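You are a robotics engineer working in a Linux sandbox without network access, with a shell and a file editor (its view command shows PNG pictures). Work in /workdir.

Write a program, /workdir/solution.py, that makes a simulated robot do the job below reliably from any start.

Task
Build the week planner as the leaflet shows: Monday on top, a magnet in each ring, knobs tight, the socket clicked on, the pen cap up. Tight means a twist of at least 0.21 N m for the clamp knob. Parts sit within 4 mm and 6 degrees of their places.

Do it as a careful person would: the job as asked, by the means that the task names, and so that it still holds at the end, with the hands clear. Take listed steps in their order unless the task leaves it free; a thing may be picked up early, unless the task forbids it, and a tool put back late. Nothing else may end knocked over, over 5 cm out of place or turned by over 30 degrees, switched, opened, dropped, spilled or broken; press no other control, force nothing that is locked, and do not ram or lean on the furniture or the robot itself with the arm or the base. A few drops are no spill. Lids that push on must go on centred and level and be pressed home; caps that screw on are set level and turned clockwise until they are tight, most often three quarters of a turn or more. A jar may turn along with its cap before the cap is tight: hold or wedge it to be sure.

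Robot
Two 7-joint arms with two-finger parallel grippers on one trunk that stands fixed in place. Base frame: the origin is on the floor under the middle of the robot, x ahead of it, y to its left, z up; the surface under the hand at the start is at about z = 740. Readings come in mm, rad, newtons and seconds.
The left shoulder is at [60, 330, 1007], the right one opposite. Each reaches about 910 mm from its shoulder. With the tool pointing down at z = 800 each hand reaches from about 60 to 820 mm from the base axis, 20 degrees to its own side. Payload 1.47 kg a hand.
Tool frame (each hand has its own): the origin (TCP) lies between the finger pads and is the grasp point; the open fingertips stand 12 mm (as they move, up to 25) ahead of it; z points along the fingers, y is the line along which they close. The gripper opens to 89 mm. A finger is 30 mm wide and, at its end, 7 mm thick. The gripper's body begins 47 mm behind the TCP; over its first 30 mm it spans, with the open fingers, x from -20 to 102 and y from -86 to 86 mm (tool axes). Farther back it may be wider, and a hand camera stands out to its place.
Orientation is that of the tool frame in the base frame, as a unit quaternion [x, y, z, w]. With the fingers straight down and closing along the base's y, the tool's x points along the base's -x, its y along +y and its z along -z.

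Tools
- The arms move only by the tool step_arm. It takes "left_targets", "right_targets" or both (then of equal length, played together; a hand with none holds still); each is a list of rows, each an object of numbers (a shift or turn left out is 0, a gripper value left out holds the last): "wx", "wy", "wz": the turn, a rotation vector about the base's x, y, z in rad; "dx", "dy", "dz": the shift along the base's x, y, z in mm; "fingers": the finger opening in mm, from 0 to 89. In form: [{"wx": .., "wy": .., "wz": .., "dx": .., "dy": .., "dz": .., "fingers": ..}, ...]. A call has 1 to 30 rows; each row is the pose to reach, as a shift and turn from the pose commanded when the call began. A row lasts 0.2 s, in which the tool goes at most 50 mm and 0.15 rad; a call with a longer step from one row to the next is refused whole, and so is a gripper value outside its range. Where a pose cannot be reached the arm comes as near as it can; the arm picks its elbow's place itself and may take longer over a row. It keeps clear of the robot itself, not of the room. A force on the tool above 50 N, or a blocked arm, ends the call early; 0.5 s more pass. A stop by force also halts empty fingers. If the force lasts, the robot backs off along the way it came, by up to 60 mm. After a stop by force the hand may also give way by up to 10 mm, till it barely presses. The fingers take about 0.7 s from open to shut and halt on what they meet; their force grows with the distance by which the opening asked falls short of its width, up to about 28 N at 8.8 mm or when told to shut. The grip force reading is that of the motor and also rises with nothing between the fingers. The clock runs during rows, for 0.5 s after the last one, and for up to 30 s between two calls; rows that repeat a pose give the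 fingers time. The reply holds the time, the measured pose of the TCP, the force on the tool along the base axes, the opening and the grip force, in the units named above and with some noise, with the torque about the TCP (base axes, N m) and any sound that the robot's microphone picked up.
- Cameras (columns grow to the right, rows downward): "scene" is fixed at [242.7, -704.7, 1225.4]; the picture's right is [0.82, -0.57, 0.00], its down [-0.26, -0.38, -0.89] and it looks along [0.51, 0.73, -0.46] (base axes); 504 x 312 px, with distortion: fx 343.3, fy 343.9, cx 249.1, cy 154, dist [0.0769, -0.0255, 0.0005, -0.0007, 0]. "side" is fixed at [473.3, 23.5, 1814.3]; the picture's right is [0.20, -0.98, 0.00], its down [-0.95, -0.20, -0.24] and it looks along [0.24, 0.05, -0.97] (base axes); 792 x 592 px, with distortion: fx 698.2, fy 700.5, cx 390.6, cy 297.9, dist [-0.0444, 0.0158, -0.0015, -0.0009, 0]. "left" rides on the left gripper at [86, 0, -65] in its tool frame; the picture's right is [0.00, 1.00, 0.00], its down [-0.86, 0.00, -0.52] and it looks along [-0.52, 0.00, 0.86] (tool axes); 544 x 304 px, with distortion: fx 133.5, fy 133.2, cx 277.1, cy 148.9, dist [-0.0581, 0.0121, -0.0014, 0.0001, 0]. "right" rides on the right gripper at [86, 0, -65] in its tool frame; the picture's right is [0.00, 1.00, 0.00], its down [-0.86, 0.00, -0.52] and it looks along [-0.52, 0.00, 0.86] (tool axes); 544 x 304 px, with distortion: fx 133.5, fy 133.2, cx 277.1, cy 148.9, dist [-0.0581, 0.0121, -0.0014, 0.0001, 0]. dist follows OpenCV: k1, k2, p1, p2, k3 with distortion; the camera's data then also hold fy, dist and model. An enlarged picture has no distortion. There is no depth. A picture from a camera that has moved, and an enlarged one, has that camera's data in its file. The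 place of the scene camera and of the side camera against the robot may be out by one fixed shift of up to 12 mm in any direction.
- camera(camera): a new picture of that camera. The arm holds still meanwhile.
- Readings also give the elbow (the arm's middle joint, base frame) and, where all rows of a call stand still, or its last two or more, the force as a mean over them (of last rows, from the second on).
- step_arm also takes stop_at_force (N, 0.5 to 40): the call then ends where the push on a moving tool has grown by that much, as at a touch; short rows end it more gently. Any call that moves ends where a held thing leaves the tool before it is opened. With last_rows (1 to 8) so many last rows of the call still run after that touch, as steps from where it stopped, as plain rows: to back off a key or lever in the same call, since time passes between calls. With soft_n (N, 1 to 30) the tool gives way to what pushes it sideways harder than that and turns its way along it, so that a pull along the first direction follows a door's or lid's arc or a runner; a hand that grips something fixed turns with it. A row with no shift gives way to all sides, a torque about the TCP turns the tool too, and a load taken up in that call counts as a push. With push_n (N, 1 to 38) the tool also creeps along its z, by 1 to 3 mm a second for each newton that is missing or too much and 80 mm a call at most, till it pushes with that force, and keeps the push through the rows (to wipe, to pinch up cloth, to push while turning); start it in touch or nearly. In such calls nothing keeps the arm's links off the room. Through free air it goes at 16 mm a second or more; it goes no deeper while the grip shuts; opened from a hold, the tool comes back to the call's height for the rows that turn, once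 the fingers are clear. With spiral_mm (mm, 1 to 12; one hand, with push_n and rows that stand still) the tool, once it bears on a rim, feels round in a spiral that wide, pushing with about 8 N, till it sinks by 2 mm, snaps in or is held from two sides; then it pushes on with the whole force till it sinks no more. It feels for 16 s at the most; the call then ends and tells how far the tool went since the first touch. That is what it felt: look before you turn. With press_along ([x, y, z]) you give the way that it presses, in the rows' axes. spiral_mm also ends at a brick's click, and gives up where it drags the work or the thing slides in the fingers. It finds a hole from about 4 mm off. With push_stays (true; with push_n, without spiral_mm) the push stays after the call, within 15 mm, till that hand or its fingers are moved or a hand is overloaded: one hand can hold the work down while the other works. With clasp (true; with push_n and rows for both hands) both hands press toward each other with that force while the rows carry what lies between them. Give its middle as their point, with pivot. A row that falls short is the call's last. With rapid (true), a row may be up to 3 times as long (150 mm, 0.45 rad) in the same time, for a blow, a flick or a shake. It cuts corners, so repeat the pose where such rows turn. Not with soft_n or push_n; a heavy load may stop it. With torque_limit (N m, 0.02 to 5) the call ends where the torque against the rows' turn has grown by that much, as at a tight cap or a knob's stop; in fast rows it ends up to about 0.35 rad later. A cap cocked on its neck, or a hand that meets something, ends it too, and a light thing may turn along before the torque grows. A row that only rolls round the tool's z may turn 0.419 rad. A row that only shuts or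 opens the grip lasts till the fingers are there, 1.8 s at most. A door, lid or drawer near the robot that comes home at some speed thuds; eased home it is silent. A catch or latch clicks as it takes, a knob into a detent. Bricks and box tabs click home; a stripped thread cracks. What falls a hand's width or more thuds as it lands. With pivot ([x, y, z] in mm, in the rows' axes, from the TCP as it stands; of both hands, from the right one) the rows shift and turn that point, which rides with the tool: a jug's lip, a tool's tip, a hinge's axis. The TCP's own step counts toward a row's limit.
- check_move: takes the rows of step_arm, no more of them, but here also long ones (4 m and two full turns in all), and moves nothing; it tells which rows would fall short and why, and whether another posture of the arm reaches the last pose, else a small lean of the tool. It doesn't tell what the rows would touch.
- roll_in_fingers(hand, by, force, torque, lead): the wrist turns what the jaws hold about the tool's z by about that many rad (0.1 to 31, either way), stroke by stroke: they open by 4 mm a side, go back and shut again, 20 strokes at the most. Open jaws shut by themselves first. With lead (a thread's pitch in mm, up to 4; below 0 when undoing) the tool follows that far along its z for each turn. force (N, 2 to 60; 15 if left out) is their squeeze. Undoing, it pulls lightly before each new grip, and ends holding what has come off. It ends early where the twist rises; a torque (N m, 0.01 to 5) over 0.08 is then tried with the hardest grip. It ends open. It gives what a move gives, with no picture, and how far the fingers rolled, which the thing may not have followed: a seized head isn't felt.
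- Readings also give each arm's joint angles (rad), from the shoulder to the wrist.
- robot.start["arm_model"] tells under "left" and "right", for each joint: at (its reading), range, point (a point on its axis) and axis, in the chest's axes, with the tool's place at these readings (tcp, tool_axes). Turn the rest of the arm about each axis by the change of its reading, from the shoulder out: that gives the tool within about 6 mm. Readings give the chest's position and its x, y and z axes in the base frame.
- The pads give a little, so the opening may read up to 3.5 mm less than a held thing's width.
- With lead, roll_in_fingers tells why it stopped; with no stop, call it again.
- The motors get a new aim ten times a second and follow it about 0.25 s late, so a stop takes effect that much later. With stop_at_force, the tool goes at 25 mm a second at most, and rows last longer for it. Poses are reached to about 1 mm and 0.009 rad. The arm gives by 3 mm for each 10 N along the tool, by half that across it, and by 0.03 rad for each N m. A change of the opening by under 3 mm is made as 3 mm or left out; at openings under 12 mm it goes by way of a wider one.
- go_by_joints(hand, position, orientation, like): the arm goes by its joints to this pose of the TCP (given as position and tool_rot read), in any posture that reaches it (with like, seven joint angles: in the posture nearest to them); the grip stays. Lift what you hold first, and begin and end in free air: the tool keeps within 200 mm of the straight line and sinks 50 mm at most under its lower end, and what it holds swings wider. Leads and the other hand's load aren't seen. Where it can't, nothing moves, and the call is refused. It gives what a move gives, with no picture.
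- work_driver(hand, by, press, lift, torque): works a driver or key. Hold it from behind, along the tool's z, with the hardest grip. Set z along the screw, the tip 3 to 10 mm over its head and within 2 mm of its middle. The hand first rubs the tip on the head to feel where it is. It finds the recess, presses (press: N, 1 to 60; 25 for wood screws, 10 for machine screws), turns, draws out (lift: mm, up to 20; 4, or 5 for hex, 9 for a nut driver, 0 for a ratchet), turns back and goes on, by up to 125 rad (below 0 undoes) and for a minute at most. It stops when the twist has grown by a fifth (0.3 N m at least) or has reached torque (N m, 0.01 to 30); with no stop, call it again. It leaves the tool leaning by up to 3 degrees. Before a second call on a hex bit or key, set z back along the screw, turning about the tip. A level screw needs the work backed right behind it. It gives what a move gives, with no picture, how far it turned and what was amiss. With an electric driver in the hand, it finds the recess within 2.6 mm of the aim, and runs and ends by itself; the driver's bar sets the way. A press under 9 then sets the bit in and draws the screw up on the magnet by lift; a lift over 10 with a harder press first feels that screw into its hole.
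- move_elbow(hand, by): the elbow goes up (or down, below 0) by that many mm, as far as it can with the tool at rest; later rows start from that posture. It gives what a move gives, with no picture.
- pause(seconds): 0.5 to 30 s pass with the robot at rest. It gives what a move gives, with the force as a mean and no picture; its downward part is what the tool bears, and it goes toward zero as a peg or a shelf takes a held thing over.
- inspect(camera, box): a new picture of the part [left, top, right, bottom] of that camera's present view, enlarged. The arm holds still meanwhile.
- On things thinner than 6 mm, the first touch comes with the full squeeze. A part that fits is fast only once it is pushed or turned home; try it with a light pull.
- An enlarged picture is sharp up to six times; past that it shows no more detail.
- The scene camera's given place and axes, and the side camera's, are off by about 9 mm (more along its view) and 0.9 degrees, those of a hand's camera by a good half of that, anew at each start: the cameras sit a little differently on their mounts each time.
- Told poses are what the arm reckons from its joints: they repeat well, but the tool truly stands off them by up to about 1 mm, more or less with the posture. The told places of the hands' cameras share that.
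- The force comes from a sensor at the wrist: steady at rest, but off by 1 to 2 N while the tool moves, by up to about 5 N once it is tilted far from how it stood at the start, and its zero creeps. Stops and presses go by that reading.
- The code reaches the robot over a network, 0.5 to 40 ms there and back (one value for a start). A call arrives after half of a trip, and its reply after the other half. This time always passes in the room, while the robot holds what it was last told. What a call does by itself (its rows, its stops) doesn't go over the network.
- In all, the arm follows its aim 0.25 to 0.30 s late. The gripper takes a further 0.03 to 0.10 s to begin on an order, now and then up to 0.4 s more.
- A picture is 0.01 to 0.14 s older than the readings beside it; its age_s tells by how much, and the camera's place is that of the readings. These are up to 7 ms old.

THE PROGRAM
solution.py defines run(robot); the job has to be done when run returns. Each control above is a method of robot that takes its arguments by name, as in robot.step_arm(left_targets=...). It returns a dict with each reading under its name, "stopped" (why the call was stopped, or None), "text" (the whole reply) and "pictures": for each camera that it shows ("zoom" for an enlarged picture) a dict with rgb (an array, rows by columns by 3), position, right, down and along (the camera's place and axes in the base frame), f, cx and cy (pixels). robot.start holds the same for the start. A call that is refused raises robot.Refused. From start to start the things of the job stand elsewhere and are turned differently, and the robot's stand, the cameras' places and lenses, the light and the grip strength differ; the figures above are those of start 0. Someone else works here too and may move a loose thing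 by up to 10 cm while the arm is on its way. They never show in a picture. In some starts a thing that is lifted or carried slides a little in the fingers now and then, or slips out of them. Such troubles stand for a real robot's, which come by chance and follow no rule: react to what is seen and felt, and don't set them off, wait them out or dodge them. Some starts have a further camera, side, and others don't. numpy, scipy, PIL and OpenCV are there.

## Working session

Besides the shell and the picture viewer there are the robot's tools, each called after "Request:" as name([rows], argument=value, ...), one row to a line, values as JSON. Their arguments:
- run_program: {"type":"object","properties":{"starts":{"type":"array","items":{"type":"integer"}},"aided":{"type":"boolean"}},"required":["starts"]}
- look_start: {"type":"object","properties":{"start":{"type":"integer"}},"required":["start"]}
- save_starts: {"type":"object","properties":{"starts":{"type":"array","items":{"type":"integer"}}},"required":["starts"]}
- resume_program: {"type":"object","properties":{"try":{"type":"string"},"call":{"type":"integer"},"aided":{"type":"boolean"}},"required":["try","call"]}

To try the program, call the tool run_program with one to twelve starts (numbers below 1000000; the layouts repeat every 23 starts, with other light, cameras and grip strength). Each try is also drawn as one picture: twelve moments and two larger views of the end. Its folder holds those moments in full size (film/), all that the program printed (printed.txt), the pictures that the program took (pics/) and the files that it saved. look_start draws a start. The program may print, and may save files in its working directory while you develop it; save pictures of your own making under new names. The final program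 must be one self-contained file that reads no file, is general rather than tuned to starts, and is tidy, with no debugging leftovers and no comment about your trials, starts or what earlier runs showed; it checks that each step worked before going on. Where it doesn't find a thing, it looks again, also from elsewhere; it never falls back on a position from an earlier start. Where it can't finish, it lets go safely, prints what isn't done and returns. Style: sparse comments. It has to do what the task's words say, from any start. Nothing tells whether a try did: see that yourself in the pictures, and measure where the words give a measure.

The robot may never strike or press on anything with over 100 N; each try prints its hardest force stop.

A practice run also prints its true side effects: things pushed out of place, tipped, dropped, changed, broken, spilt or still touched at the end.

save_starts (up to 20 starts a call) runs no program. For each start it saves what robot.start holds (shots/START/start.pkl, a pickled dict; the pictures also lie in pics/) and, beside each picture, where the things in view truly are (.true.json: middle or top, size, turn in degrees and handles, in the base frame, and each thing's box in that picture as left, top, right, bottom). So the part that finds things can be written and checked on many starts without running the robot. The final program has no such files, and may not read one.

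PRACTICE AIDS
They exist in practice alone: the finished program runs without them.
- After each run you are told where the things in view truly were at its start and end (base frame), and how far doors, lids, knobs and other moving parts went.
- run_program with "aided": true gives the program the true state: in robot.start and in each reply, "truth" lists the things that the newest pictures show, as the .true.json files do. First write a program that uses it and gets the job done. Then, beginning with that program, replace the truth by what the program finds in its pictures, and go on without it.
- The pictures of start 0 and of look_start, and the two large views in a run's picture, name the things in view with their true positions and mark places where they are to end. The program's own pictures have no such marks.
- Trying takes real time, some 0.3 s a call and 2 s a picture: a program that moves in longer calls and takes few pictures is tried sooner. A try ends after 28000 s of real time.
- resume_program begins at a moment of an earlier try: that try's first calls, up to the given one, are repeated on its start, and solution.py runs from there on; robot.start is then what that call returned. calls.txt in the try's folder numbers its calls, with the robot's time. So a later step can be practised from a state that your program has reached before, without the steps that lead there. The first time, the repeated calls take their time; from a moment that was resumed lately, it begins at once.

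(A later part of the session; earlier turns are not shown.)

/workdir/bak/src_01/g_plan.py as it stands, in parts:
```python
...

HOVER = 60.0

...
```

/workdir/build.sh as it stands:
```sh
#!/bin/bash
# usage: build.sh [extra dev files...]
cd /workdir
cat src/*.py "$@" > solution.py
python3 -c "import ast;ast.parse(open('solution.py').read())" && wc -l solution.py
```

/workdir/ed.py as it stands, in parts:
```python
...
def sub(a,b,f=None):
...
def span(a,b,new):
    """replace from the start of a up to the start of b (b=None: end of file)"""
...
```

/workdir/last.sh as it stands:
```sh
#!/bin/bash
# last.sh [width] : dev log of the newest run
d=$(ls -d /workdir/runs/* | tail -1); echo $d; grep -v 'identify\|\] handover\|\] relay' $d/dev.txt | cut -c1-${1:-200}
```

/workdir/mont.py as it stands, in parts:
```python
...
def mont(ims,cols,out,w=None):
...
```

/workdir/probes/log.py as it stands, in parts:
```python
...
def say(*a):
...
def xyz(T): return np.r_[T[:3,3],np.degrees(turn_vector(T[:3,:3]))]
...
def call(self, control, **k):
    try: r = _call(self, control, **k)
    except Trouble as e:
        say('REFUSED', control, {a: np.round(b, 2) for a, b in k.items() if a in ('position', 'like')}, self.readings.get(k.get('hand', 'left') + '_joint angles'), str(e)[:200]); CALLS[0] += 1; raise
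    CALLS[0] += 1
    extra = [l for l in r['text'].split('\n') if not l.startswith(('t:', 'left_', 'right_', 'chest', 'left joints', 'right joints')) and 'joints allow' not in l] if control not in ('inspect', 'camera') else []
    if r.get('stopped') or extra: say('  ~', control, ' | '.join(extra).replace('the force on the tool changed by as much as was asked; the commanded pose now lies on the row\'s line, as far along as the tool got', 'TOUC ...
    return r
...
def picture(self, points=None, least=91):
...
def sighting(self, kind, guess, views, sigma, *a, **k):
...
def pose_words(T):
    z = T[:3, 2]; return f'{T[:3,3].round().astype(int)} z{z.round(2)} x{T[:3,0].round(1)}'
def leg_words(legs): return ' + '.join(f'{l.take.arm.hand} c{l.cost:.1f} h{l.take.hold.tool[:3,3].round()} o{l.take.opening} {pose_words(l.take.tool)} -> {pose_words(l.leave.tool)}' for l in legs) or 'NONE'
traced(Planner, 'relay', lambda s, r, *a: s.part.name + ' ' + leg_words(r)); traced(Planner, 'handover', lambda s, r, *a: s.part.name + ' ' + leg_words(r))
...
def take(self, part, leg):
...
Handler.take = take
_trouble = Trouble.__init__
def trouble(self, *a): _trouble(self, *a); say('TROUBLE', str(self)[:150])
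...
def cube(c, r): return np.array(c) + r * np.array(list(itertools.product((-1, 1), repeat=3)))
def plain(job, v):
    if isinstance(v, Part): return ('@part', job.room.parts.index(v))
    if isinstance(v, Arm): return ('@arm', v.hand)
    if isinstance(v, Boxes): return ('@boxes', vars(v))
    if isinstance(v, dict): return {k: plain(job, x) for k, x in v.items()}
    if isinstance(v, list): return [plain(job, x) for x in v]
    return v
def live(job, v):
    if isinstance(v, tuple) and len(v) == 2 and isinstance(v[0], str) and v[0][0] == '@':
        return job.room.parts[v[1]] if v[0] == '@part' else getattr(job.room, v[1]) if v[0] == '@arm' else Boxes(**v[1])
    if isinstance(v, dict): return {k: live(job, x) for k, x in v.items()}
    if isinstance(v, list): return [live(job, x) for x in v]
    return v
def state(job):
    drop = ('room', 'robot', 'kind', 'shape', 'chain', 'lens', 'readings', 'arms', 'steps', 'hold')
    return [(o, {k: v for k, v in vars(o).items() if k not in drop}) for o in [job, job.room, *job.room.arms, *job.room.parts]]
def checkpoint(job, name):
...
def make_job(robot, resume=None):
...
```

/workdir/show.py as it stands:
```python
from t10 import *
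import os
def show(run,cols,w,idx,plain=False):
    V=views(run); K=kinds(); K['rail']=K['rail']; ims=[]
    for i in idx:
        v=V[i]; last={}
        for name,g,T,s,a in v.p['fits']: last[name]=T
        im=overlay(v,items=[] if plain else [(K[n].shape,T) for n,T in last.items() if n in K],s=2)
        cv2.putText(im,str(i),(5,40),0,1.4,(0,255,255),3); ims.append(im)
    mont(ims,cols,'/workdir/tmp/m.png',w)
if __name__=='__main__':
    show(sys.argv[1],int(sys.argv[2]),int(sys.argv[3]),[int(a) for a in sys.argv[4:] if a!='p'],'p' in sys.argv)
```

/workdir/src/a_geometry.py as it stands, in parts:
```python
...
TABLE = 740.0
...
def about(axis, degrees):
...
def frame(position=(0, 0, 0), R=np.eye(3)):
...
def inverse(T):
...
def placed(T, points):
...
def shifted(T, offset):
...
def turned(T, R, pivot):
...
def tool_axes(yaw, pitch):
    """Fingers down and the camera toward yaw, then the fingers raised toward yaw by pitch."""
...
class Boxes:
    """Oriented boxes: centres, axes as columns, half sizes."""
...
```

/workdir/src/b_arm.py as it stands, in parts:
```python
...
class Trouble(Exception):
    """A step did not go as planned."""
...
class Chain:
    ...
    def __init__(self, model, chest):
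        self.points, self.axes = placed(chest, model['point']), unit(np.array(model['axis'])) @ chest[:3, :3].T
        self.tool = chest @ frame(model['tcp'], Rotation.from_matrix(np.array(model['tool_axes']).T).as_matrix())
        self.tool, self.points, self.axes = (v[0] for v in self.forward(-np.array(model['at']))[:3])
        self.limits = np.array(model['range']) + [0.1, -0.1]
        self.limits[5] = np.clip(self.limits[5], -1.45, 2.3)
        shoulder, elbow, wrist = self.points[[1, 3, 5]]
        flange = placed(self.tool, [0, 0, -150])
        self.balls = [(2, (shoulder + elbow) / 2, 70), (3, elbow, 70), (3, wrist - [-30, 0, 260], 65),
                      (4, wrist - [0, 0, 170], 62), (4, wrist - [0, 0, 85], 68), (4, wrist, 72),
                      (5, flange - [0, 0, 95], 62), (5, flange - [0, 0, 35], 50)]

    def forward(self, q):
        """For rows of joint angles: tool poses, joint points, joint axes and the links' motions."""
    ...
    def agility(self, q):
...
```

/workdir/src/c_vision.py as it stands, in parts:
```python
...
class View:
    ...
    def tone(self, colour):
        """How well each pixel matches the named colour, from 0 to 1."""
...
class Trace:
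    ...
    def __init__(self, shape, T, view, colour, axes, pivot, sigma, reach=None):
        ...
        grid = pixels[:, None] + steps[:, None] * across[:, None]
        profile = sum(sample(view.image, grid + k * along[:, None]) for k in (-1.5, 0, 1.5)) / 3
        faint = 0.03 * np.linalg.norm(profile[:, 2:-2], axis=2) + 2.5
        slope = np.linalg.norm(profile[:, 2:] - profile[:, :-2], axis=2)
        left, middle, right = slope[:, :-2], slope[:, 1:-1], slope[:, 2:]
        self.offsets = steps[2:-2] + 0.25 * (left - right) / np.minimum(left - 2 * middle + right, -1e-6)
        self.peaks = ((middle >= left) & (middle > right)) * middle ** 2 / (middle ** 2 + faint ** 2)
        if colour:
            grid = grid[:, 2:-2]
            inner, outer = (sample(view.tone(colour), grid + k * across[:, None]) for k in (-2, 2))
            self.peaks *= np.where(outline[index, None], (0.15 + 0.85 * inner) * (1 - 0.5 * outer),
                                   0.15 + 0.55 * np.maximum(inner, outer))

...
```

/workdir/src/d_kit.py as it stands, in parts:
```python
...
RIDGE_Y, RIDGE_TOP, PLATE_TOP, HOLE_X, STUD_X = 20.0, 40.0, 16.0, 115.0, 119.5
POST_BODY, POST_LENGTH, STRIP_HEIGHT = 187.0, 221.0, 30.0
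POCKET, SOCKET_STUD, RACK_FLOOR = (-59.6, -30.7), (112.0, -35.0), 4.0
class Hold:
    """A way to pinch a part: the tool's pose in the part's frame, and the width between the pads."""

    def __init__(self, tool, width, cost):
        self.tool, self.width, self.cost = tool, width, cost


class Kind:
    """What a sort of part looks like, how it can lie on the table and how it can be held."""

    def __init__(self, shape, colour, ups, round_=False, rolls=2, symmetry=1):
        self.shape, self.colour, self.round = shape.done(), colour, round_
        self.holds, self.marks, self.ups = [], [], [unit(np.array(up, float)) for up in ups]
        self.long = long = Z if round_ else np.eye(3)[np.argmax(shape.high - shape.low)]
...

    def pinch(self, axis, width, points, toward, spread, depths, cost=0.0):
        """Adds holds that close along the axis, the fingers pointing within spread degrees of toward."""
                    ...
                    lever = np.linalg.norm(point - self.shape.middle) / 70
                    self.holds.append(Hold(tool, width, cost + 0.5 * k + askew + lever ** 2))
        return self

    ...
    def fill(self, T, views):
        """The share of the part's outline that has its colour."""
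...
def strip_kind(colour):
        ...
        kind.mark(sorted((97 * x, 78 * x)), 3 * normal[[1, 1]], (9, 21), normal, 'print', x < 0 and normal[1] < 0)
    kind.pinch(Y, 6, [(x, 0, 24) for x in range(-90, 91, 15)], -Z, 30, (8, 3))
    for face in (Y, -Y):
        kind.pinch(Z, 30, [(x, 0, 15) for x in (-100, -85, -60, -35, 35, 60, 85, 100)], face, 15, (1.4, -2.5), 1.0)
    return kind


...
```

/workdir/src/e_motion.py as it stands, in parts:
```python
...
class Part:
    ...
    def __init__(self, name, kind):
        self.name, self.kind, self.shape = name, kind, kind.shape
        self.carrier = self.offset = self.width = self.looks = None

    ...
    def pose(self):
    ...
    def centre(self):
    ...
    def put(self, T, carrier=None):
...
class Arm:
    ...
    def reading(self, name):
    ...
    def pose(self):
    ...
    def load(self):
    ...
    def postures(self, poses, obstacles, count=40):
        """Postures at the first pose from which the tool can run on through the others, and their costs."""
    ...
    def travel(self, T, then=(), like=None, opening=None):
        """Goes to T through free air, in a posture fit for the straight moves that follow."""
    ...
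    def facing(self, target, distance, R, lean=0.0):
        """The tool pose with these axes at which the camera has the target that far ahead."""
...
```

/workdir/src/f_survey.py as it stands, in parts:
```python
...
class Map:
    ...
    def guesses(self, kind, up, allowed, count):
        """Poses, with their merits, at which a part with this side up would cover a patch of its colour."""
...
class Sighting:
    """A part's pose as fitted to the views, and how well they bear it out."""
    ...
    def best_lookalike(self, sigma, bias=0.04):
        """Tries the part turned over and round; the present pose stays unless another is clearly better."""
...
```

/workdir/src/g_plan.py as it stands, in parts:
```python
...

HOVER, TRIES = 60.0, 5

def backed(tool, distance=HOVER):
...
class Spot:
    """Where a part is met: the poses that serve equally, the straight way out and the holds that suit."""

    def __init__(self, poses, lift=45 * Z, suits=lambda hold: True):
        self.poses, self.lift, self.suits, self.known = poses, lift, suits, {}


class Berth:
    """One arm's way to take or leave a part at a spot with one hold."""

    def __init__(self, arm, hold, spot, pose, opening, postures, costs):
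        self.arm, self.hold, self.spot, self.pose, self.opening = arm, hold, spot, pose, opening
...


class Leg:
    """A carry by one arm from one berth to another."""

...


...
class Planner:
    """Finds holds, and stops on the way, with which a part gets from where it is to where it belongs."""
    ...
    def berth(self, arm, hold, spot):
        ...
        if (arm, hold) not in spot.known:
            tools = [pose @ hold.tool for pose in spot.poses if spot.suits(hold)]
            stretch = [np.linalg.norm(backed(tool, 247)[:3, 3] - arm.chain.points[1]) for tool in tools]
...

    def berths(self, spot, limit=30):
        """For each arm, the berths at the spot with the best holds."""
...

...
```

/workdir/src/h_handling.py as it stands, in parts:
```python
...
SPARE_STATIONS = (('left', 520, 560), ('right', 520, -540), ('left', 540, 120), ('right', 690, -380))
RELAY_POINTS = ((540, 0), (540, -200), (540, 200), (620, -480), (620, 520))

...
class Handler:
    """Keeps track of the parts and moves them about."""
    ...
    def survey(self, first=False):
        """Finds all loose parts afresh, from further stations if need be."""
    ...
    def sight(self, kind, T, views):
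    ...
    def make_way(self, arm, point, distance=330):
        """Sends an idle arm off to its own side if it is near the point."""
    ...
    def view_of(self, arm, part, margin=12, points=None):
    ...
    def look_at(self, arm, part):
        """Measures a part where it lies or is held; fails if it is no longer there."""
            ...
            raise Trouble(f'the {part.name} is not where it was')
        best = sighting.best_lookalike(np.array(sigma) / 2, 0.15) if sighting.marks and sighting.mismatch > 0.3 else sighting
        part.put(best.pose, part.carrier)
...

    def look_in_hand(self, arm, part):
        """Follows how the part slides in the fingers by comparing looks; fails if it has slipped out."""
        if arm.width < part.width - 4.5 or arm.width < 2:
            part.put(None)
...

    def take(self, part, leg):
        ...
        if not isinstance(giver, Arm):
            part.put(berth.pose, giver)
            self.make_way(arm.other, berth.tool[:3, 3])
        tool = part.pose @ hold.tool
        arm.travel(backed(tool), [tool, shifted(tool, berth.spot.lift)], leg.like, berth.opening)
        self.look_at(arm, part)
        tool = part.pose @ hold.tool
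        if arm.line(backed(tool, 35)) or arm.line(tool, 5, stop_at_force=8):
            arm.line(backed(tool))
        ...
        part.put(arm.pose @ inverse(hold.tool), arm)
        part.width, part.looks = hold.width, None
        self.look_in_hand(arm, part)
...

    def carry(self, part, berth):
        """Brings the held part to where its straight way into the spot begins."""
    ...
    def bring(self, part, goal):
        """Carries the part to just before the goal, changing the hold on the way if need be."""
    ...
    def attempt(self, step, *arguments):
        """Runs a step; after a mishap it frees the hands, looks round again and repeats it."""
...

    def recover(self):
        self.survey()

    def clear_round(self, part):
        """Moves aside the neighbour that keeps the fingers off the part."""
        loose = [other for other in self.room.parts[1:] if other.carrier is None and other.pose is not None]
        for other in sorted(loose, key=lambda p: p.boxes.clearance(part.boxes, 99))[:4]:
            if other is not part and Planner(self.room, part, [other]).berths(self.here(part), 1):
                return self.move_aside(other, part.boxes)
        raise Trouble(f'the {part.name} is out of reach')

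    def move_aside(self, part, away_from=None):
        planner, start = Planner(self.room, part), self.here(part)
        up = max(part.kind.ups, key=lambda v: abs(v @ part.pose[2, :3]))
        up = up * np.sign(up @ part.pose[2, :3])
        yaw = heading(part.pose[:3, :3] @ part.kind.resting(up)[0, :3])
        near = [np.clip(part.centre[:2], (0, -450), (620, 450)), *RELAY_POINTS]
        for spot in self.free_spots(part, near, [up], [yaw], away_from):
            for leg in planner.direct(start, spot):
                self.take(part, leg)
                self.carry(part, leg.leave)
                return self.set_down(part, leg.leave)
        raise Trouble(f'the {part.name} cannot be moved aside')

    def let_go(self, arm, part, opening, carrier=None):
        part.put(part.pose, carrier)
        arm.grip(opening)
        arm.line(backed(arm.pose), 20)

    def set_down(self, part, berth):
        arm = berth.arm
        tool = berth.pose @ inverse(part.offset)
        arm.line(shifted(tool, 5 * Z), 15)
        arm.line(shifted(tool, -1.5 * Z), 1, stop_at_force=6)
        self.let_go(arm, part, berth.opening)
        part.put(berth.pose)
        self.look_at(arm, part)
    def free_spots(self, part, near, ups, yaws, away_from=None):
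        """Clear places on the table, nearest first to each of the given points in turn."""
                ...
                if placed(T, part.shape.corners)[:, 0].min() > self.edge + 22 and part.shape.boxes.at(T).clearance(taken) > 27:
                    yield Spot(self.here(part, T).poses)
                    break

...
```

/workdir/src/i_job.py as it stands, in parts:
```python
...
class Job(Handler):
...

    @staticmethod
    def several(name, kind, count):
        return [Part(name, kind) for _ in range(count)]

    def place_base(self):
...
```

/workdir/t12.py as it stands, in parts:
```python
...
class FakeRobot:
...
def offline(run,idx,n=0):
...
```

```bash
cd /workdir && ./last.sh 170
```

```text
/workdir/runs/017_start0
[117] TAKE post right c3.9 h[  0. -22.  79.] o42 [ 700 -137  772] z[ 0.25  0.06 -0.97] x[0.9 0.2 0.3] -> [607 -26 920] z[ 0.39  0.73 -0.56] x[-0.9  0.3 -0.3]
[120]   see post [6] q 0.80 n 210 mm 0.00 d [-1.35 -0.15  0.63] [-0.01  0.03  0.06]
[122]   ~ step_arm stopped in row 7 (right hand): TOUCH
[123] TROUBLE something is in the way of the post
[138] TAKE post right c2.8 h[  0. -17.  85.] o42 [ 634 -218  768] z[-0.  0. -1.] x[ 1.  -0.1 -0. ] -> [580 -20 930] z[-0.05  0.99  0.1 ] x[ 0.4  0.1 -0.9]
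[141]   see post [13] q 0.86 n 182 mm 0.00 d [-0.02 -0.49  0.13] [ 0.    0.01 -0.06]
[145]   see post [14] q 0.84 n 145 mm 0.00 d [-0.41  0.18 -0.08] [ 0.02 -0.01 -0.16]
[147]   see post [15] q 0.69 n 146 mm 0.00 d [ 0.04 -0.01 -0.3 ] [ 0.03  0.22 -0.05]
[147]   held 22.0 [ 0.  -0.1 -2. ]
[153]   see post [16] q 0.52 n 149 mm 0.00 d [-0.14  0.09  0.33] [0.03 0.01 0.01]
[153]   see post [16] q 0.37 n 170 mm 0.22 d [-0.   -0.12  0.02] [ 0.13 -0.    0.06]
[153] TAKE post left c3.5 h[  0.  17. 135.] o42 [600  20 890] z[ 0.05 -0.99 -0.1 ] x[ 0.4  0.1 -0.9] -> [623 -78 879] z[ 1.  0. -0.] x[ 0. -0.  1.]
[157]   see post [17] q 0.43 n 212 mm 0.32 d [-0.86  0.68 -0.63] [0.07 0.24 0.11]
[157]   see post [17] q 0.42 n 209 mm 0.38 d [ 0.   -0.79 -0.  ] [ 0.2  -0.03  0.14]
[157]   see post [17] q 0.33 n 174 mm 0.38 d [-0.02  0.13  0.09] [-0.01  0.05 -0.  ]
[157]   see post [17] q 0.28 n 326 mm 0.33 d [ 0.03 -0.05  0.02] [0.06 0.08 0.04]
[157]   see post [17] q 0.33 n 177 mm 0.39 d [-0.06  0.13  0.16] [-0.01  0.01 -0.  ]
[157]   see post [17] q 0.38 n 212 mm 0.34 d [ 0.   -0.13  0.07] [0.05 0.04 0.04]
[157]   see post [17] q 0.33 n 174 mm 0.40 d [ 0.04  0.13 -0.04] [-0.02  0.04 -0.  ]
[157]   see post [17] q 0.37 n 204 mm 0.32 d [ 0.02 -0.07  0.04] [0.05 0.07 0.04]
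[157]   see post [17] q 0.22 n 312 mm 0.41 d [-0.04  0.12  0.12] [-0.01  0.02 -0.  ]
[161]   see post [18] q 0.40 n 184 mm 0.36 d [-0.    0.22  0.1 ] [-0.32  0.07 -0.13]
[167]   see post [19] q 0.36 n 185 mm 0.36 d [-0.02  0.12  0.13] [-0.04  0.06  0.01]
[167]   see post [19] q 0.29 n 163 mm 0.59 d [-0.8   1.55  1.43] [-3.07 -0.05 -1.53]
[167]   held 22.0 [ 1.3 -0.7 -1. ]
[175]   see post [20] q 0.33 n 183 mm 0.42 d [ 1.46  0.12 -0.92] [ 0.19  0.78 -0.01]
[175] CHECKPOINT hover 175 t 211.2 real 81
[176]  err [ 0.22 -0.82 40.47 -0.22 -0.09 -0.1 ] F [ 1.  -0.1 -0.5] M [0.01 0.22 0.02]
[177] 36 err [-0.92  0.63 35.81  0.26  0.31 -0.02] F [ 1.2 -0.1 -0.5] M [0.01 0.21 0.01]
[178] 34 err [ 0.1  -0.14 33.91 -0.06 -0.01 -0.18] F [ 1.6 -0.2 -0.3] M [-0.03  0.17 -0.02]
[179] 32 err [-0.25 -0.26 32.66  0.1  -0.01  0.3 ] F [ 2.6 -1.1 -0.3] M [-0.13  0.03 -0.01]
[180] 30 err [ 0.3  -0.31 28.92 -0.39 -0.01  0.14] F [ 2.6 -1.7 -0.1] M [-0.2  -0.02 -0.07]
[181] 25 err [ 0.45  0.24 24.86  0.1  -0.25  0.06] F [ 1.7 -0.9 -0.4] M [-0.08  0.1  -0.02]
[182] 20 err [ 0.25  0.05 20.71 -0.06 -0.01 -0.02] F [ 1.7 -1.2 -0.1] M [-0.09  0.15  0.04]
[183] 15 err [ 0.33  0.03 14.96  0.1  -0.17 -0.02] F [ 1.2 -0.4 -0.3] M [-0.02  0.21  0.02]
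[184] 10 err [ 0.04  0.23  9.76  0.1  -0.01 -0.02] F [ 2.  -0.9  0. ] M [-0.08  0.16 -0.02]
[185] 6 err [-0.18  0.23  6.16  0.1   0.07 -0.1 ] F [ 1.3 -0.3 -0.4] M [0.   0.21 0.01]
[186] 4 err [ 0.04  0.22  3.93  0.18 -0.01 -0.02] F [ 1.2 -0.4 -0.4] M [-0.01  0.21  0.02]
[187] 2 err [-0.15 -0.16  2.11 -0.06  0.15 -0.02] F [0.3 0.1 0.7] M [0.08 0.32 0.06]
[188] 0 err [-0.06 -0.06  2.01 -0.06 -0.01 -0.02] F [0.3 0.2 4.5] M [0.13 0.3  0.03]
[189] -1 err [-0.2  -0.44  2.07 -0.22 -0.09 -0.1 ] F [0.3 0.6 8.3] M [0.22 0.45 0.05]
[190] -2 err [-0.73 -2.02  2.02 -0.39  0.07  0.06] F [-0.5  1.2 12.8] M [ 0.35  0.34 -0.01]
[191] -3 err [-0.84 -2.89  1.94 -0.71  0.15  0.3 ] F [ 0.5  0.6 18.3] M [ 0.28  0.17 -0.03]
[192] push err [-0.59 -2.87  2.1  -0.87  0.4   0.38] F [ 0.8  1.1 13.7] M [ 0.31  0.15 -0.02]
[193] push err [-0.44 -2.69  2.04 -0.71  0.4   0.54] F [ 0.9  0.9 12.4] M [0.27 0.15 0.  ]
[196]   see post [21] q 0.29 n 199 mm 0.48 d [-0.55 -1.29 -0.15] [ 0.45  0.28 -0.26]
[197]   see base [22] q 0.60 n 466 mm 0.30 d [-0.14 -0.87 -0.43] [-0.    0.   -0.12]
[197] CHECKPOINT post 197 t 240.5 real 109
[197] TAKE post right c5.8 h[  0. -22. 104.] o42 [ 777 -162  772] z[ 0.25  0.06 -0.97] x[0.9 0.2 0.3] -> [618 152 848] z[0.97 0.   0.26] x[-0.3 -0.   1. ]
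[204]   see post [23] q 0.77 n 192 mm 0.00 d [-0.67 -0.16  0.73] [-0.02  0.04 -0.06]
[208]   see post [24] q 0.69 n 184 mm 0.00 d [-0.56  0.1  -0.54] [-0.    0.05 -0.01]
[210]   see post [25] q 0.82 n 191 mm 0.00 d [-0.02 -0.01 -1.51] [-0.07  0.38  0.02]
[210]   held 22.0 [-0.2 -0.2 -2.1]
[212] TROUBLE go_by_joints was refused: it found no way there; nothing moved
[212] REFUSED go_by_joints {'position': array([ 746.91, -158.83, 1014.03]), 'like': array([ 0.3 ,  0.95,  0.57,  0.84, -1.4 ,  1.68,  1.03])} [0.22, 1.169, 0.278, 0.035, 
[213] TROUBLE go_by_joints was refused: it found no way there; nothing moved
[213] REFUSED go_by_joints {'position': array([ 746.55, -229.89,  989.16]), 'like': array([ 0.11,  0.93,  0.69,  0.98, -1.45,  1.71,  1.05])} [0.22, 1.169, 0.278, 0.035, 
[214] TROUBLE go_by_joints was refused: it found no way there; nothing moved
[214] REFUSED go_by_joints {'position': array([ 752.53,  -99.06, 1029.82]), 'like': array([ 0.55,  0.99,  0.19,  0.73, -1.26,  1.57,  1.17])} [0.22, 1.169, 0.278, 0.035, 
[215] TROUBLE the right arm has no way to [616. 152. 899.]
[223]   ~ step_arm heard: thud
[252] TAKE post right c3.7 h[  0. -17. 110.] o42 [ 697 -380 1015] z[ 0.25 -0.   -0.97] x[1.  0.  0.3] -> [622 152 854] z[ 1.  0. -0.] x[ 0. -0.  1.]
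[255]   see post [40] q 0.08 n 200 mm 0.28 d [0.69 1.59 0.85] [ 0.01 -0.05  0.33]
[255] TROUBLE the post is not where it was
[288] TAKE post right c3.7 h[  0. -17. 110.] o42 [ 696 -380 1016] z[ 0.25  0.   -0.97] x[1.  0.  0.3] -> [622 152 854] z[ 1.  0. -0.] x[ 0. -0.  1.]
[291]   see post [55] q 0.12 n 200 mm 0.25 d [0.84 1.37 1.03] [ 0.05 -0.13  0.79]
[291] TROUBLE the post is not where it was
[324] TAKE post right c3.7 h[  0. -17. 110.] o42 [ 697 -380 1016] z[ 0.25  0.   -0.97] x[1.  0.  0.3] -> [622 152 854] z[ 1.  0. -0.] x[ 0. -0.  1.]
[327]   see post [70] q 0.12 n 200 mm 0.25 d [0.92 1.9  1.1 ] [ 0.02 -0.14  0.6 ]
[327] TROUBLE the post is not where it was
[360] TAKE post right c3.7 h[  0. -17. 110.] o42 [ 697 -380 1015] z[ 0.25 -0.   -0.97] x[1.  0.  0.3] -> [622 152 854] z[ 1.  0. -0.] x[ 0. -0.  1.]
[363]   see post [85] q 0.11 n 200 mm 0.24 d [0.9  2.39 1.12] [ 0.01 -0.13  0.56]
[363] TROUBLE the post is not where it was
[363] CRASH e 1602, in run | try: main(robot) | File "solution.py", line 1613, in main | berth = job.attempt(job.bring, post, Spot([base.pose @ seat], 50 * Z)); arm = ber
```

```bash
cd /workdir && grep -n "REFUSED" runs/017_start0/dev.txt | head -1 | cut -c100-330; sed -n 200,212p runs/017_start0/calls.txt | cut -c1-150; python3 - <<'EOF'
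from t12 import *
job=Job(FakeRobot(0)); c=job.room.right.chain; print(c.limits.T)
L=pickle.load(open('runs/017_start0/log.pkl','rb'))
for i in (23,24,25):
    q=c.postures(L[i]['tool']); print(i,L[i]['tool'][:3,3],len(q),q[:,3].max() if len(q) else None,c.agility(q).max() if len(q) else None)
for q4 in (0.4,0.6,0.7,0.8,0.9,1.0):
    q=np.array([0.2,1.1,0.3,q4,-1.4,1.6,1]); P=c.forward(q)[1][0]; print(q4,np.linalg.norm(P[5]-P[1]),c.agility(q))
EOF
```

```text
,  0.95,  0.57,  0.84, -1.4 ,  1.68,  1.03])} [0.22, 1.169, 0.278, 0.035, -0.29, 1.801, -0.049] go_by_joints was refused: it found no way there; nothing moved
200 248.7 s step_arm
201 250.2 s go_by_joints
202 252.5 s go_by_joints
203 254.2 s step_arm
204 254.2 s inspect
205 255.3 s step_arm
206 257.2 s step_arm
207 258.6 s step_arm
208 258.6 s inspect
209 259.9 s step_arm
210 259.9 s inspect
211 261.9 s go_by_joints
212 263.1 s go_by_joints
[[-2.95 -1.92 -2.95  0.05 -2.95 -1.45 -2.95]
 [ 2.95  1.96  2.95  3.06  2.95  2.3   2.95]]
23 [ 761.8 -165.7  830.4] 49 1.3014402517756753 0.3061443199794853
24 [ 776.6 -161.3  774. ] 39 1.1881350721371955 0.27227584897570667
25 [ 776.3 -161.7  817.8] 44 1.182634510264584 0.2699990164319125
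0.4 648.7819518225709 [0.01]
0.6 645.5564602096417 [0.09]
0.7 641.5371203272222 [0.12]
0.8 635.9256986039431 [0.15]
0.9 628.7365263680985 [0.19]
1.0 619.9879806064445 [0.22]
```

```bash
cd /workdir && python3 - <<'EOF'
from ed import *
sub("""        self.limits[5] = np.clip(self.limits[5], -1.45, 2.3)
""","""        self.limits[3, 0], self.limits[5] = 0.72, np.clip(self.limits[5], -1.45, 2.3)
""")
sub("(0.15 + 0.85 * inner) * (1 - 0.5 * outer),","(0.15 + 0.85 * inner) * (1 - doubt * outer),")
sub("""            grid = grid[:, 2:-2]
""","""            grid, doubt = grid[:, 2:-2], 0.25 if colour == 'light' else 0.5
""")
span('''    """A way to pinch a part: the tool''',"class Kind:",'''    """A way to pinch a part: the tool's pose in the part's frame, and the width between the pads.

    A loose part may also be met with the tool leaning, as the closing fingers then turn it into line.
    """

    def __init__(self, tool, width, cost, leans=()):
        self.tool, self.width, self.cost, self.leans = tool, width, cost, leans


''')
sub("def pinch(self, axis, width, points, toward, spread, depths, cost=0.0):","def pinch(self, axis, width, points, toward, spread, depths, cost=0.0, leans=()):")
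sub("""                    self.holds.append(Hold(tool, width, cost + 0.5 * k + askew + lever ** 2))""",
"""                    leaning = [turned(tool, about(self.long, s * lean), point) for lean in leans for s in (1, -1)]
                    self.holds.append(Hold(tool, width, cost + 0.5 * k + askew + lever ** 2, leaning))""")
sub("-Z, 30, (8, 3))","-Z, 30, (8, 3), 0, (15, 30))")
sub("face, 15, (1.4, -2.5), 1.0)","face, 15, (1.4, 0), 1.0, (3, 6))")
sub("def __init__(self, poses, lift=45 * Z, suits=lambda hold: True):\n        self.poses, self.lift, self.suits, self.known = poses, lift, suits, {}",
    "def __init__(self, poses, lift=45 * Z, suits=lambda hold: True, loose=False):\n        self.poses, self.lift, self.suits, self.loose, self.known = poses, lift, suits, loose, {}")
span("    def __init__(self, arm, hold, spot, pose, opening, postures, costs):","class Leg:","""    def __init__(self, arm, hold, spot, pose, grasp, opening, postures, costs):
        self.arm, self.hold, self.spot, self.pose, self.grasp, self.opening = arm, hold, spot, pose, grasp, opening
        self.postures, self.costs, self.cost = postures, costs, costs.min() + hold.cost / 2


""")
span("            tools = [pose @ hold.tool for pose in spot.poses if","    def berths(","""            grasps = [hold.tool, *hold.leans * spot.loose] * spot.suits(hold)
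            found = (self.berth_with(arm, hold, spot, grasp) for grasp in grasps)
            spot.known[arm, hold] = next(filter(None, found), None)
        return spot.known[arm, hold]

    def berth_with(self, arm, hold, spot, grasp):
        tools = [pose @ grasp for pose in spot.poses]
        stretch = np.array([np.linalg.norm(backed(tool, 247)[:3, 3] - arm.chain.points[1]) for tool in tools])
        found, tried = [], 0
        for i in np.argsort(np.abs(stretch - 470)):
            tool = tools[i]
            if stretch[i] > 715 or tool[2, 2] > 0.3 or len(found) > 2 or tried > 5:
                continue
            opening, room = self.opening(hold, tool, spot.lift)
            if opening is not None:
                tried += 1
                postures, costs = arm.postures([tool, shifted(tool, spot.lift), backed(tool)], self.obstacles, 10)
                if len(costs):
                    costs += 2 / (room + 1) + (grasp is not hold.tool)
                    found.append(Berth(arm, hold, spot, spot.poses[i], grasp, opening, postures, costs))
        return min(found, key=lambda berth: berth.cost, default=None)

""")
sub("""            part.put(berth.pose, giver)
            self.make_way(arm.other, berth.tool[:3, 3])
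        tool = part.pose @ hold.tool
""","""            part.put(berth.pose, giver)
            self.make_way(arm.other, part.centre)
        tool = part.pose @ berth.grasp
""")
sub("""        self.look_at(arm, part)
        tool = part.pose @ hold.tool
""","""        self.look_at(arm, part)
        tool = part.pose @ berth.grasp
""")
sub("part.width, part.looks = hold.width, None","part.hold, part.looks = hold, None")
sub("self.carrier = self.offset = self.width = self.looks = None","self.carrier = self.offset = self.hold = self.looks = None")
sub("arm.width < part.width - 4.5","arm.width < part.hold.width - 4.5")
sub("if sighting.marks and sighting.mismatch > 0.3 else sighting","if doubtful else sighting")
sub("""        best = sighting.best_lookalike(""","""        doubtful = sighting.marks and sighting.mismatch > 0.3 and (part.carrier is None or kind.colour != 'light')
        best = sighting.best_lookalike(""")
span("""    @staticmethod
    def here(part, T=None):""",None,"""    @staticmethod
    def here(part):
        return Spot([part.pose @ spin for spin in part.kind.spins], loose=True)
""")
sub("yield Spot(self.here(part, T).poses)","yield Spot([T @ spin for spin in part.kind.spins])")
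span("    def recover(self):","    def clear_round(",'''    def recover(self):
        for arm in self.room.arms:
            for part in [part for part in self.room.parts if part.carrier is arm]:
                self.put_away(arm, part)
        self.survey()

    def put_away(self, arm, part):
        """Sets a held part down wherever its hold allows."""
        if arm.width < max(part.hold.width - 4.5, 2):
            return part.put(None)
        planner, kind = Planner(self.room, part), part.kind
        near = [np.clip(part.centre[:2], (0, -450), (620, 450)), *RELAY_POINTS]
        for spot in self.free_spots(part, near, kind.ups, (0, 90, 45, 135)):
            for poses in (spot.poses, [T @ flip for T in spot.poses for flip in kind.lookalikes]):
                berth = planner.berth(arm, part.hold, Spot(poses))
                if berth:
                    self.carry(part, berth)
                    return self.set_down(part, berth)
        raise Trouble(f'there is no room to put the {part.name} down')

    def sink(self, part, goal, depth, force=8.0, pattern=SEARCH, slack=2.0):
        """Lowers a held part into a seat of this depth; where it stands on the rim, it tries round about."""
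        arm = part.carrier
        for offset in pattern:
            tool = shifted(goal @ inverse(part.offset), goal[:3, :2] @ offset)
            arm.line(shifted(tool, (depth + 4) * Z), 4, stop_at_force=force)
            arm.line(shifted(tool, max(depth - 8, 4) * Z), 1, stop_at_force=force) or arm.line(
                shifted(tool, 4 * Z), 3, stop_at_force=force) or arm.line(shifted(tool, -3 * Z), 1, stop_at_force=force)
            height = part.pose[2, 3] - goal[2, 3]
            if height < slack:
                return
            arm.line(shifted(arm.pose, (depth + 4 - height) * Z), 4)
        arm.line(shifted(arm.pose, 12 * Z), 4)
        raise Trouble(f'the {part.name} does not go in')

''')
sub("HOVER, TRIES = 60.0, 5","HOVER = 60.0")
sub("RELAY_POINTS =","TRIES = 5\nSEARCH = ((0, 0), (0, 0), (2.5, 0), (-2.5, 0), (0, 2.5), (0, -2.5), (2.5, 2.5), (-2.5, -2.5), (2.5, -2.5), (-2.5, 2.5))\nRELAY_POINTS =")
sub("POST_BODY, POST_LENGTH, STRIP_HEIGHT = 187.0, 221.0, 30.0","POST_FOOT, POST_BODY, POST_LENGTH, STRIP_HEIGHT = 6.0, 187.0, 221.0, 30.0")
EOF
cat >> src/i_job.py <<'EOF'

    def stand_post(self, side):
        post = max((post for post in self.posts if post.carrier is None), key=lambda p: p.centre[1])
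        goal = self.base.pose @ frame((side * HOLE_X, RIDGE_Y, POST_FOOT), about(Z, 90 + 90 * side))
        berth = self.bring(post, Spot([goal], 48 * Z))
        self.sink(post, goal, RIDGE_TOP - POST_FOOT)
        self.let_go(berth.arm, post, berth.opening)
        post.put(goal, self.base)
        self.look_at(berth.arm, self.base)
EOF
python3 - <<'EOF'
s=open('/workdir/probes/log.py').read()
s=s.replace("{pose_words(l.take.tool)} -> {pose_words(l.leave.tool)}","{pose_words(l.take.pose @ l.take.grasp)} -> {pose_words(l.leave.pose @ l.leave.grasp)}")
s=s.replace("'steps', 'hold')","'steps')").replace("    if isinstance(v, Boxes): return ('@boxes', vars(v))","    if isinstance(v, Boxes): return ('@boxes', vars(v))\n    if isinstance(v, Hold): return ('@hold', vars(v))")
s=s.replace("else Boxes(**v[1])","else Hold(**v[1]) if v[0] == '@hold' else Boxes(**v[1])")
s=s.replace("_trouble = Trouble.__init__","""_sink = Handler.sink
def sink(self, part, goal, *a, **k):
    arm = part.carrier; _line = arm.line
    def line(T, *a, **k):
        s = _line(T, *a, **k)
        if 'stop_at_force' in k: say('    sink', 'TOUCH' if s else '', xyz(inverse(goal) @ part.pose).round(1), arm.reading('wrist_force'), arm.reading('ft_torque'))
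        return s
    arm.line = line
    try: return _sink(self, part, goal, *a, **k)
    finally: del arm.line
Handler.sink = sink
_trouble = Trouble.__init__""")
s=s.replace("if r.get('stopped') or extra: say","if (r.get('stopped') or extra) and not (len(extra) == 1 and 'as much as was asked' in extra[0]): say")
open('/workdir/probes/log.py','w').write(s)
EOF
cat > probes/p15.py <<'EOF'
def main(robot):
    job = make_job(robot, ('017_start0', 197)); base = job.base
    [p for p in job.posts if p.carrier][0].put(base.pose @ frame((HOLE_X, RIDGE_Y, POST_FOOT), about(Z, 180)), base)
    job.attempt(job.stand_post, -1); checkpoint(job, 'posts')
    arm = job.room.left; job.make_way(arm.other, base.centre)
    top = placed(base.pose, (0, RIDGE_Y, 193))
    for side in (1, -1):
        p = placed(base.pose, (side * 112, RIDGE_Y, 193))
        arm.travel(arm.facing(p, 120, tool_axes(-60, 30)), opening=89); arm.picture(cube(p, 18))
        for post in job.posts:
            if np.linalg.norm(post.centre[:2] - p[:2]) < 30: Sighting(post.kind, post.pose, [job.view_of(arm, post)], (1, 1, 1, 1, 1, 1))
    checkpoint(job, 'looked')
EOF
./build.sh probes/log.py probes/p15.py
```

```text
1676 solution.py
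```

Request:
resume_program(try="017_start0", call=197)

```text
start 0: the program ran to its end; ended at 366 s after 87 calls; force stops 0; side effects: none; picture: runs/018_start0/film.png
truly, at the start (base frame, mm): planner base middle [698.0, 77.0, 760.0], turned -81.0 degrees; grooved post middle [729.0, -130.0, 751.0], turned -76.0 degrees; grooved post middle [659.0, -221.0, 751.0], turned -94.0 degrees; head rail middle [656.0, -276.0, 750.0], turned -3.0 degrees; day strip middle [716.0, 355.0, 759.0], turned -90.0 degrees; pin magnet middle [548.0, 205.0, 751.0], turned -91.0 degrees; day strip middle [537.0, 368.0, 755.0], turned -92.0 degrees; pin magnet middle [584.0, 122.0, 751.0], turned -78.0 degrees; day strip middle [758.0, 366.0, 759.0], turned -84.0 degrees; pin magnet middle [530.0, 45.0, 751.0], turned -82.0 degrees; day strip middle [609.0, 347.0, 759.0], turned -74.0 degrees; pin magnet middle [587.0, 61.0, 751.0], turned -53.0 degrees; day strip middle [665.0, 370.0, 759.0], turned -90.0 degrees; pin magnet middle [557.0, -29.0, 751.0], turned -122.0 degrees; planner pen middle [825.0, 320.0, 751.0], turned -180.0 degrees; mini eraser middle [911.0, -341.0, 753.0], turned -33.0 degrees
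truly, at the end (base frame, mm): planner base middle [619.0, 36.0, 760.0], turned -90.0 degrees; grooved post middle [781.0, -161.0, 751.0], turned -75.0 degrees; grooved post middle [639.0, 151.0, 856.0], turned -90.0 degrees; head rail middle [656.0, -276.0, 750.0], turned -3.0 degrees; day strip middle [716.0, 355.0, 759.0], turned -90.0 degrees; pin magnet middle [548.0, 205.0, 751.0], turned -91.0 degrees; day strip middle [537.0, 368.0, 755.0], turned -92.0 degrees; pin magnet middle [522.0, -420.0, 752.0], turned -18.0 degrees; day strip middle [758.0, 366.0, 759.0], turned -84.0 degrees; pin magnet middle [530.0, 45.0, 751.0], turned -82.0 degrees; day strip middle [609.0, 347.0, 759.0], turned -74.0 degrees; pin magnet middle [542.0, -159.0, 752.0], turned -22.0 degrees; day strip middle [665.0, 370.0, 759.0], turned -90.0 degrees; pin magnet middle [703.0, -340.0, 752.0], turned -123.0 degrees; planner pen middle [825.0, 320.0, 751.0], turned -180.0 degrees; mini eraser middle [911.0, -341.0, 753.0], turned -33.0 degrees
```

```bash
cd /workdir && ./last.sh 170
```

```text
/workdir/runs/018_start0
[197] TAKE post right c5.9 h[  0. -22. 104.] o42 [ 777 -162  772] z[ 0.25  0.06 -0.97] x[0.9 0.2 0.3] -> [618 152 850] z[0.97 0.   0.26] x[-0.3 -0.   1. ]
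[205]   see post [0] q 0.80 n 192 mm 0.00 d [-0.36 -0.14  0.46] [-0.02  0.05  0.  ]
[209]   see post [1] q 0.74 n 185 mm 0.00 d [0.36 0.32 0.16] [ 0.01  0.06 -0.01]
[210]   ~ step_arm stopped in row 3 (right hand): the held thing left the tool; the commanded pose is now the measured one
[210] TROUBLE the post has slipped out
[247] TAKE post right c3.7 h[  0. -17. 110.] o42 [ 658 -223  768] z[ 0.  0. -1.] x[ 1.  -0.1 -0. ] -> [622 152 856] z[ 1.  0. -0.] x[ 0. -0.  1.]
[250]   see post [16] q 0.74 n 211 mm 0.00 d [-0.58 -0.08  0.01] [-0.    0.01 -0.11]
[254]   see post [17] q 0.66 n 177 mm 0.00 d [0.38 0.12 0.43] [ 0.01  0.08 -0.05]
[256]   see post [18] q 0.63 n 177 mm 0.00 d [-0.01  0.    0.17] [ 0.01  0.04 -0.02]
[256]   held 22.0 [ 0.3 -0.2 -1.6]
[262]   see post [19] q 0.62 n 189 mm 0.42 d [-0.54  0.08  0.16] [ 0.06 -0.14  0.01]
[263]     sink  [-0.3  0.7 37.7  0.  -0.  -0.2] [ 0.  -0.6 -2.4] [-0.04 -0.03  0.08]
[264]     sink  [ 0.5 -0.  26.4  0.  -0.   0.1] [ 1.2 -1.2 -1.8] [-0.12 -0.15  0.04]
[265]     sink  [ 0.4 -0.4  3.8 -0.1 -0.1  0.2] [ 0.1 -2.4 -2. ] [-0.18 -0.05  0.08]
[266]     sink  [ 0.2  0.1  0.6  0.  -0.   0.1] [-1.5 -3.5  2.9] [-0.17  0.05  0.05]
[269]   see base [20] q 0.60 n 443 mm 0.30 d [ 0.12 -0.02 -0.23] [-0.11  0.12  0.25]
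[269] CHECKPOINT posts 269 t 349.4 real 151
[279]   see post [22] q 0.16 n 80 mm 0.50 d [-0.58  0.57 -0.27] [-0.84 -0.01  0.12]
[284]   see post [24] q 0.58 n 91 mm 0.51 d [-1.06  0.38 -0.03] [ 0.84  0.11 -0.25]
[284] CHECKPOINT looked 284 t 365.8 real 160
```

```bash
cd /workdir && for r in 017 018; do sed -n '105p;123p;146,147p;150p;196,199p' runs/${r}_start0/calls.txt | tr '\n' ';'; echo; done; grep identify runs/018_start0/dev.txt | cut -c1-200; python3 show.py 018_start0 3 480 0 1 6 21 23 24
```

```text
105 120.7 s go_by_joints;123 149.5 s step_arm;146 177.0 s step_arm;147 177.0 s inspect;150 181.7 s go_by_joints;196 240.5 s inspect;197 240.5 s inspect;198 245.4 s go_by_joints;199 247.9 s go_by_joints;
105 120.7 s go_by_joints;123 149.5 s step_arm;146 177.1 s step_arm;147 177.1 s inspect;150 181.8 s go_by_joints;196 239.6 s inspect;197 239.6 s inspect;198 244.0 s go_by_joints;199 246.7 s go_by_joints;
[226] identify [2, 3, 4, 5, 6, 7] 8.7 head [ 657 -276  750]; post [ 659 -223  751]; Frid [715 355 759]; Thur [536 370 754]; Wedn [757 366 759]; Tues [608 349 759]; Mond [665 370 759]; pen MISSING; soc
[247] identify [2, 3, 4, 5, 6, 7, 8, 9, 10, 11, 12, 13, 14, 15] 12.6 head [ 657 -276  750]; post [ 659 -223  751]; Frid MISSING; Thur MISSING; Wedn [757 366 759]; Tues [608 349 759]; Mond [665 370 759
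```

View /workdir/tmp/m.png

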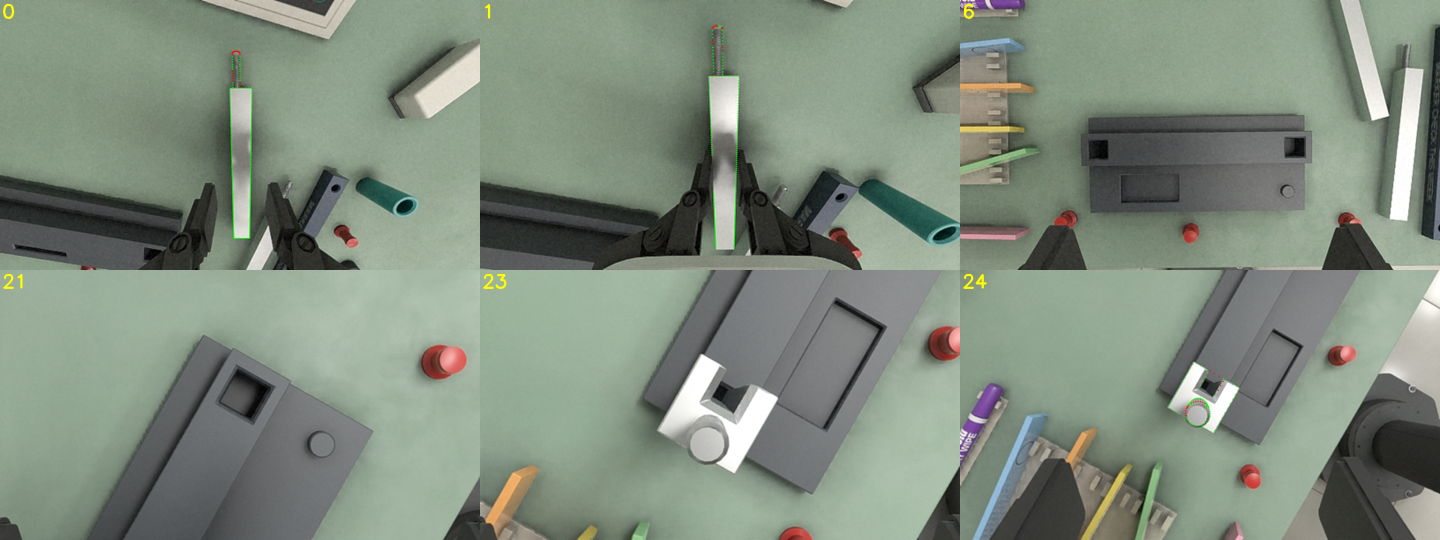

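```bash
cd /workdir
cat > t16.py <<'EOF'
from t12 import *
run=sys.argv[1]; idx=list(range(int(sys.argv[2]),int(sys.argv[3])+1)); job,vs,chart=offline(run,idx); ims=[]
for p in job.room.parts:
    if p.kind.colour in sys.argv[4:]:
        k=p.kind; tone=chart.tone(k.colour,TABLE+(30 if 'strip' in p.name else 16)); ims.append(cv2.cvtColor((tone[:280,330:][::-1,::-1]*255).astype(np.uint8),cv2.COLOR_GRAY2BGR))
        for up in k.ups:
            for m,T in chart.guesses(k,up,chart.XS[:,None]<900,2):
                s=job.sight(k,T,vs); print(k.colour,up,placed(T,k.shape.middle),placed(s.pose,k.shape.middle),'m %.2f q %.2f sc %.2f fill %.2f'%(m,s.quality,s.fit.score,k.fill(s.pose,s.views)),[vs.index(v)+idx[0] for v in s.views])
mont(ims,len(ims),'tmp/m.png')
EOF
python3 t16.py 018_start0 2 7 purple; python3 t16.py 018_start0 2 15 orange pink purple
```

```text
purple [1. 0. 0.] [822.   320.   747.75] [825.33 320.   747.73] m 0.65 q 0.13 sc 0.50 fill 0.00 [2, 3]
purple [1. 0. 0.] [826.   254.   747.75] [825.08 252.62 747.71] m 0.30 q 0.00 sc 0.01 fill 0.00 [7, 3]
orange [0. 0. 1.] [716.   356.   754.65] [715.17 354.79 758.66] m 0.82 q 0.00 sc 0.00 fill 0.00 [8, 9]
orange [0. 0. 1.] [716.   468.   754.65] [716.45 467.97 755.23] m 0.41 q 0.05 sc 0.20 fill 0.01 [9, 2]
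orange [0. 1. 0.] [720. 354. 743.] [727.87 355.5  747.1 ] m 0.45 q 0.01 sc 0.03 fill 0.05 [13, 2]
orange [0. 1. 0.] [714. 454. 743.] [728.07 454.7  743.22] m 0.23 q 0.00 sc 0.02 fill 0.02 [2, 9]
pink [0. 0. 1.] [538.   370.   754.65] [536.3  369.85 754.44] m 0.70 q 0.14 sc 0.55 fill 0.00 [2, 6]
pink [0. 0. 1.] [536.   258.   754.65] [532.55 258.3  753.68] m 0.40 q 0.08 sc 0.30 fill 0.00 [12, 2]
purple [1. 0. 0.] [822.   320.   747.75] [824.57 320.28 749.79] m 0.65 q 0.57 sc 0.57 fill 0.68 [9, 13]
purple [1. 0. 0.] [826.   254.   747.75] [826.27 250.19 747.67] m 0.29 q 0.09 sc 0.15 fill 0.25 [3, 13]
```

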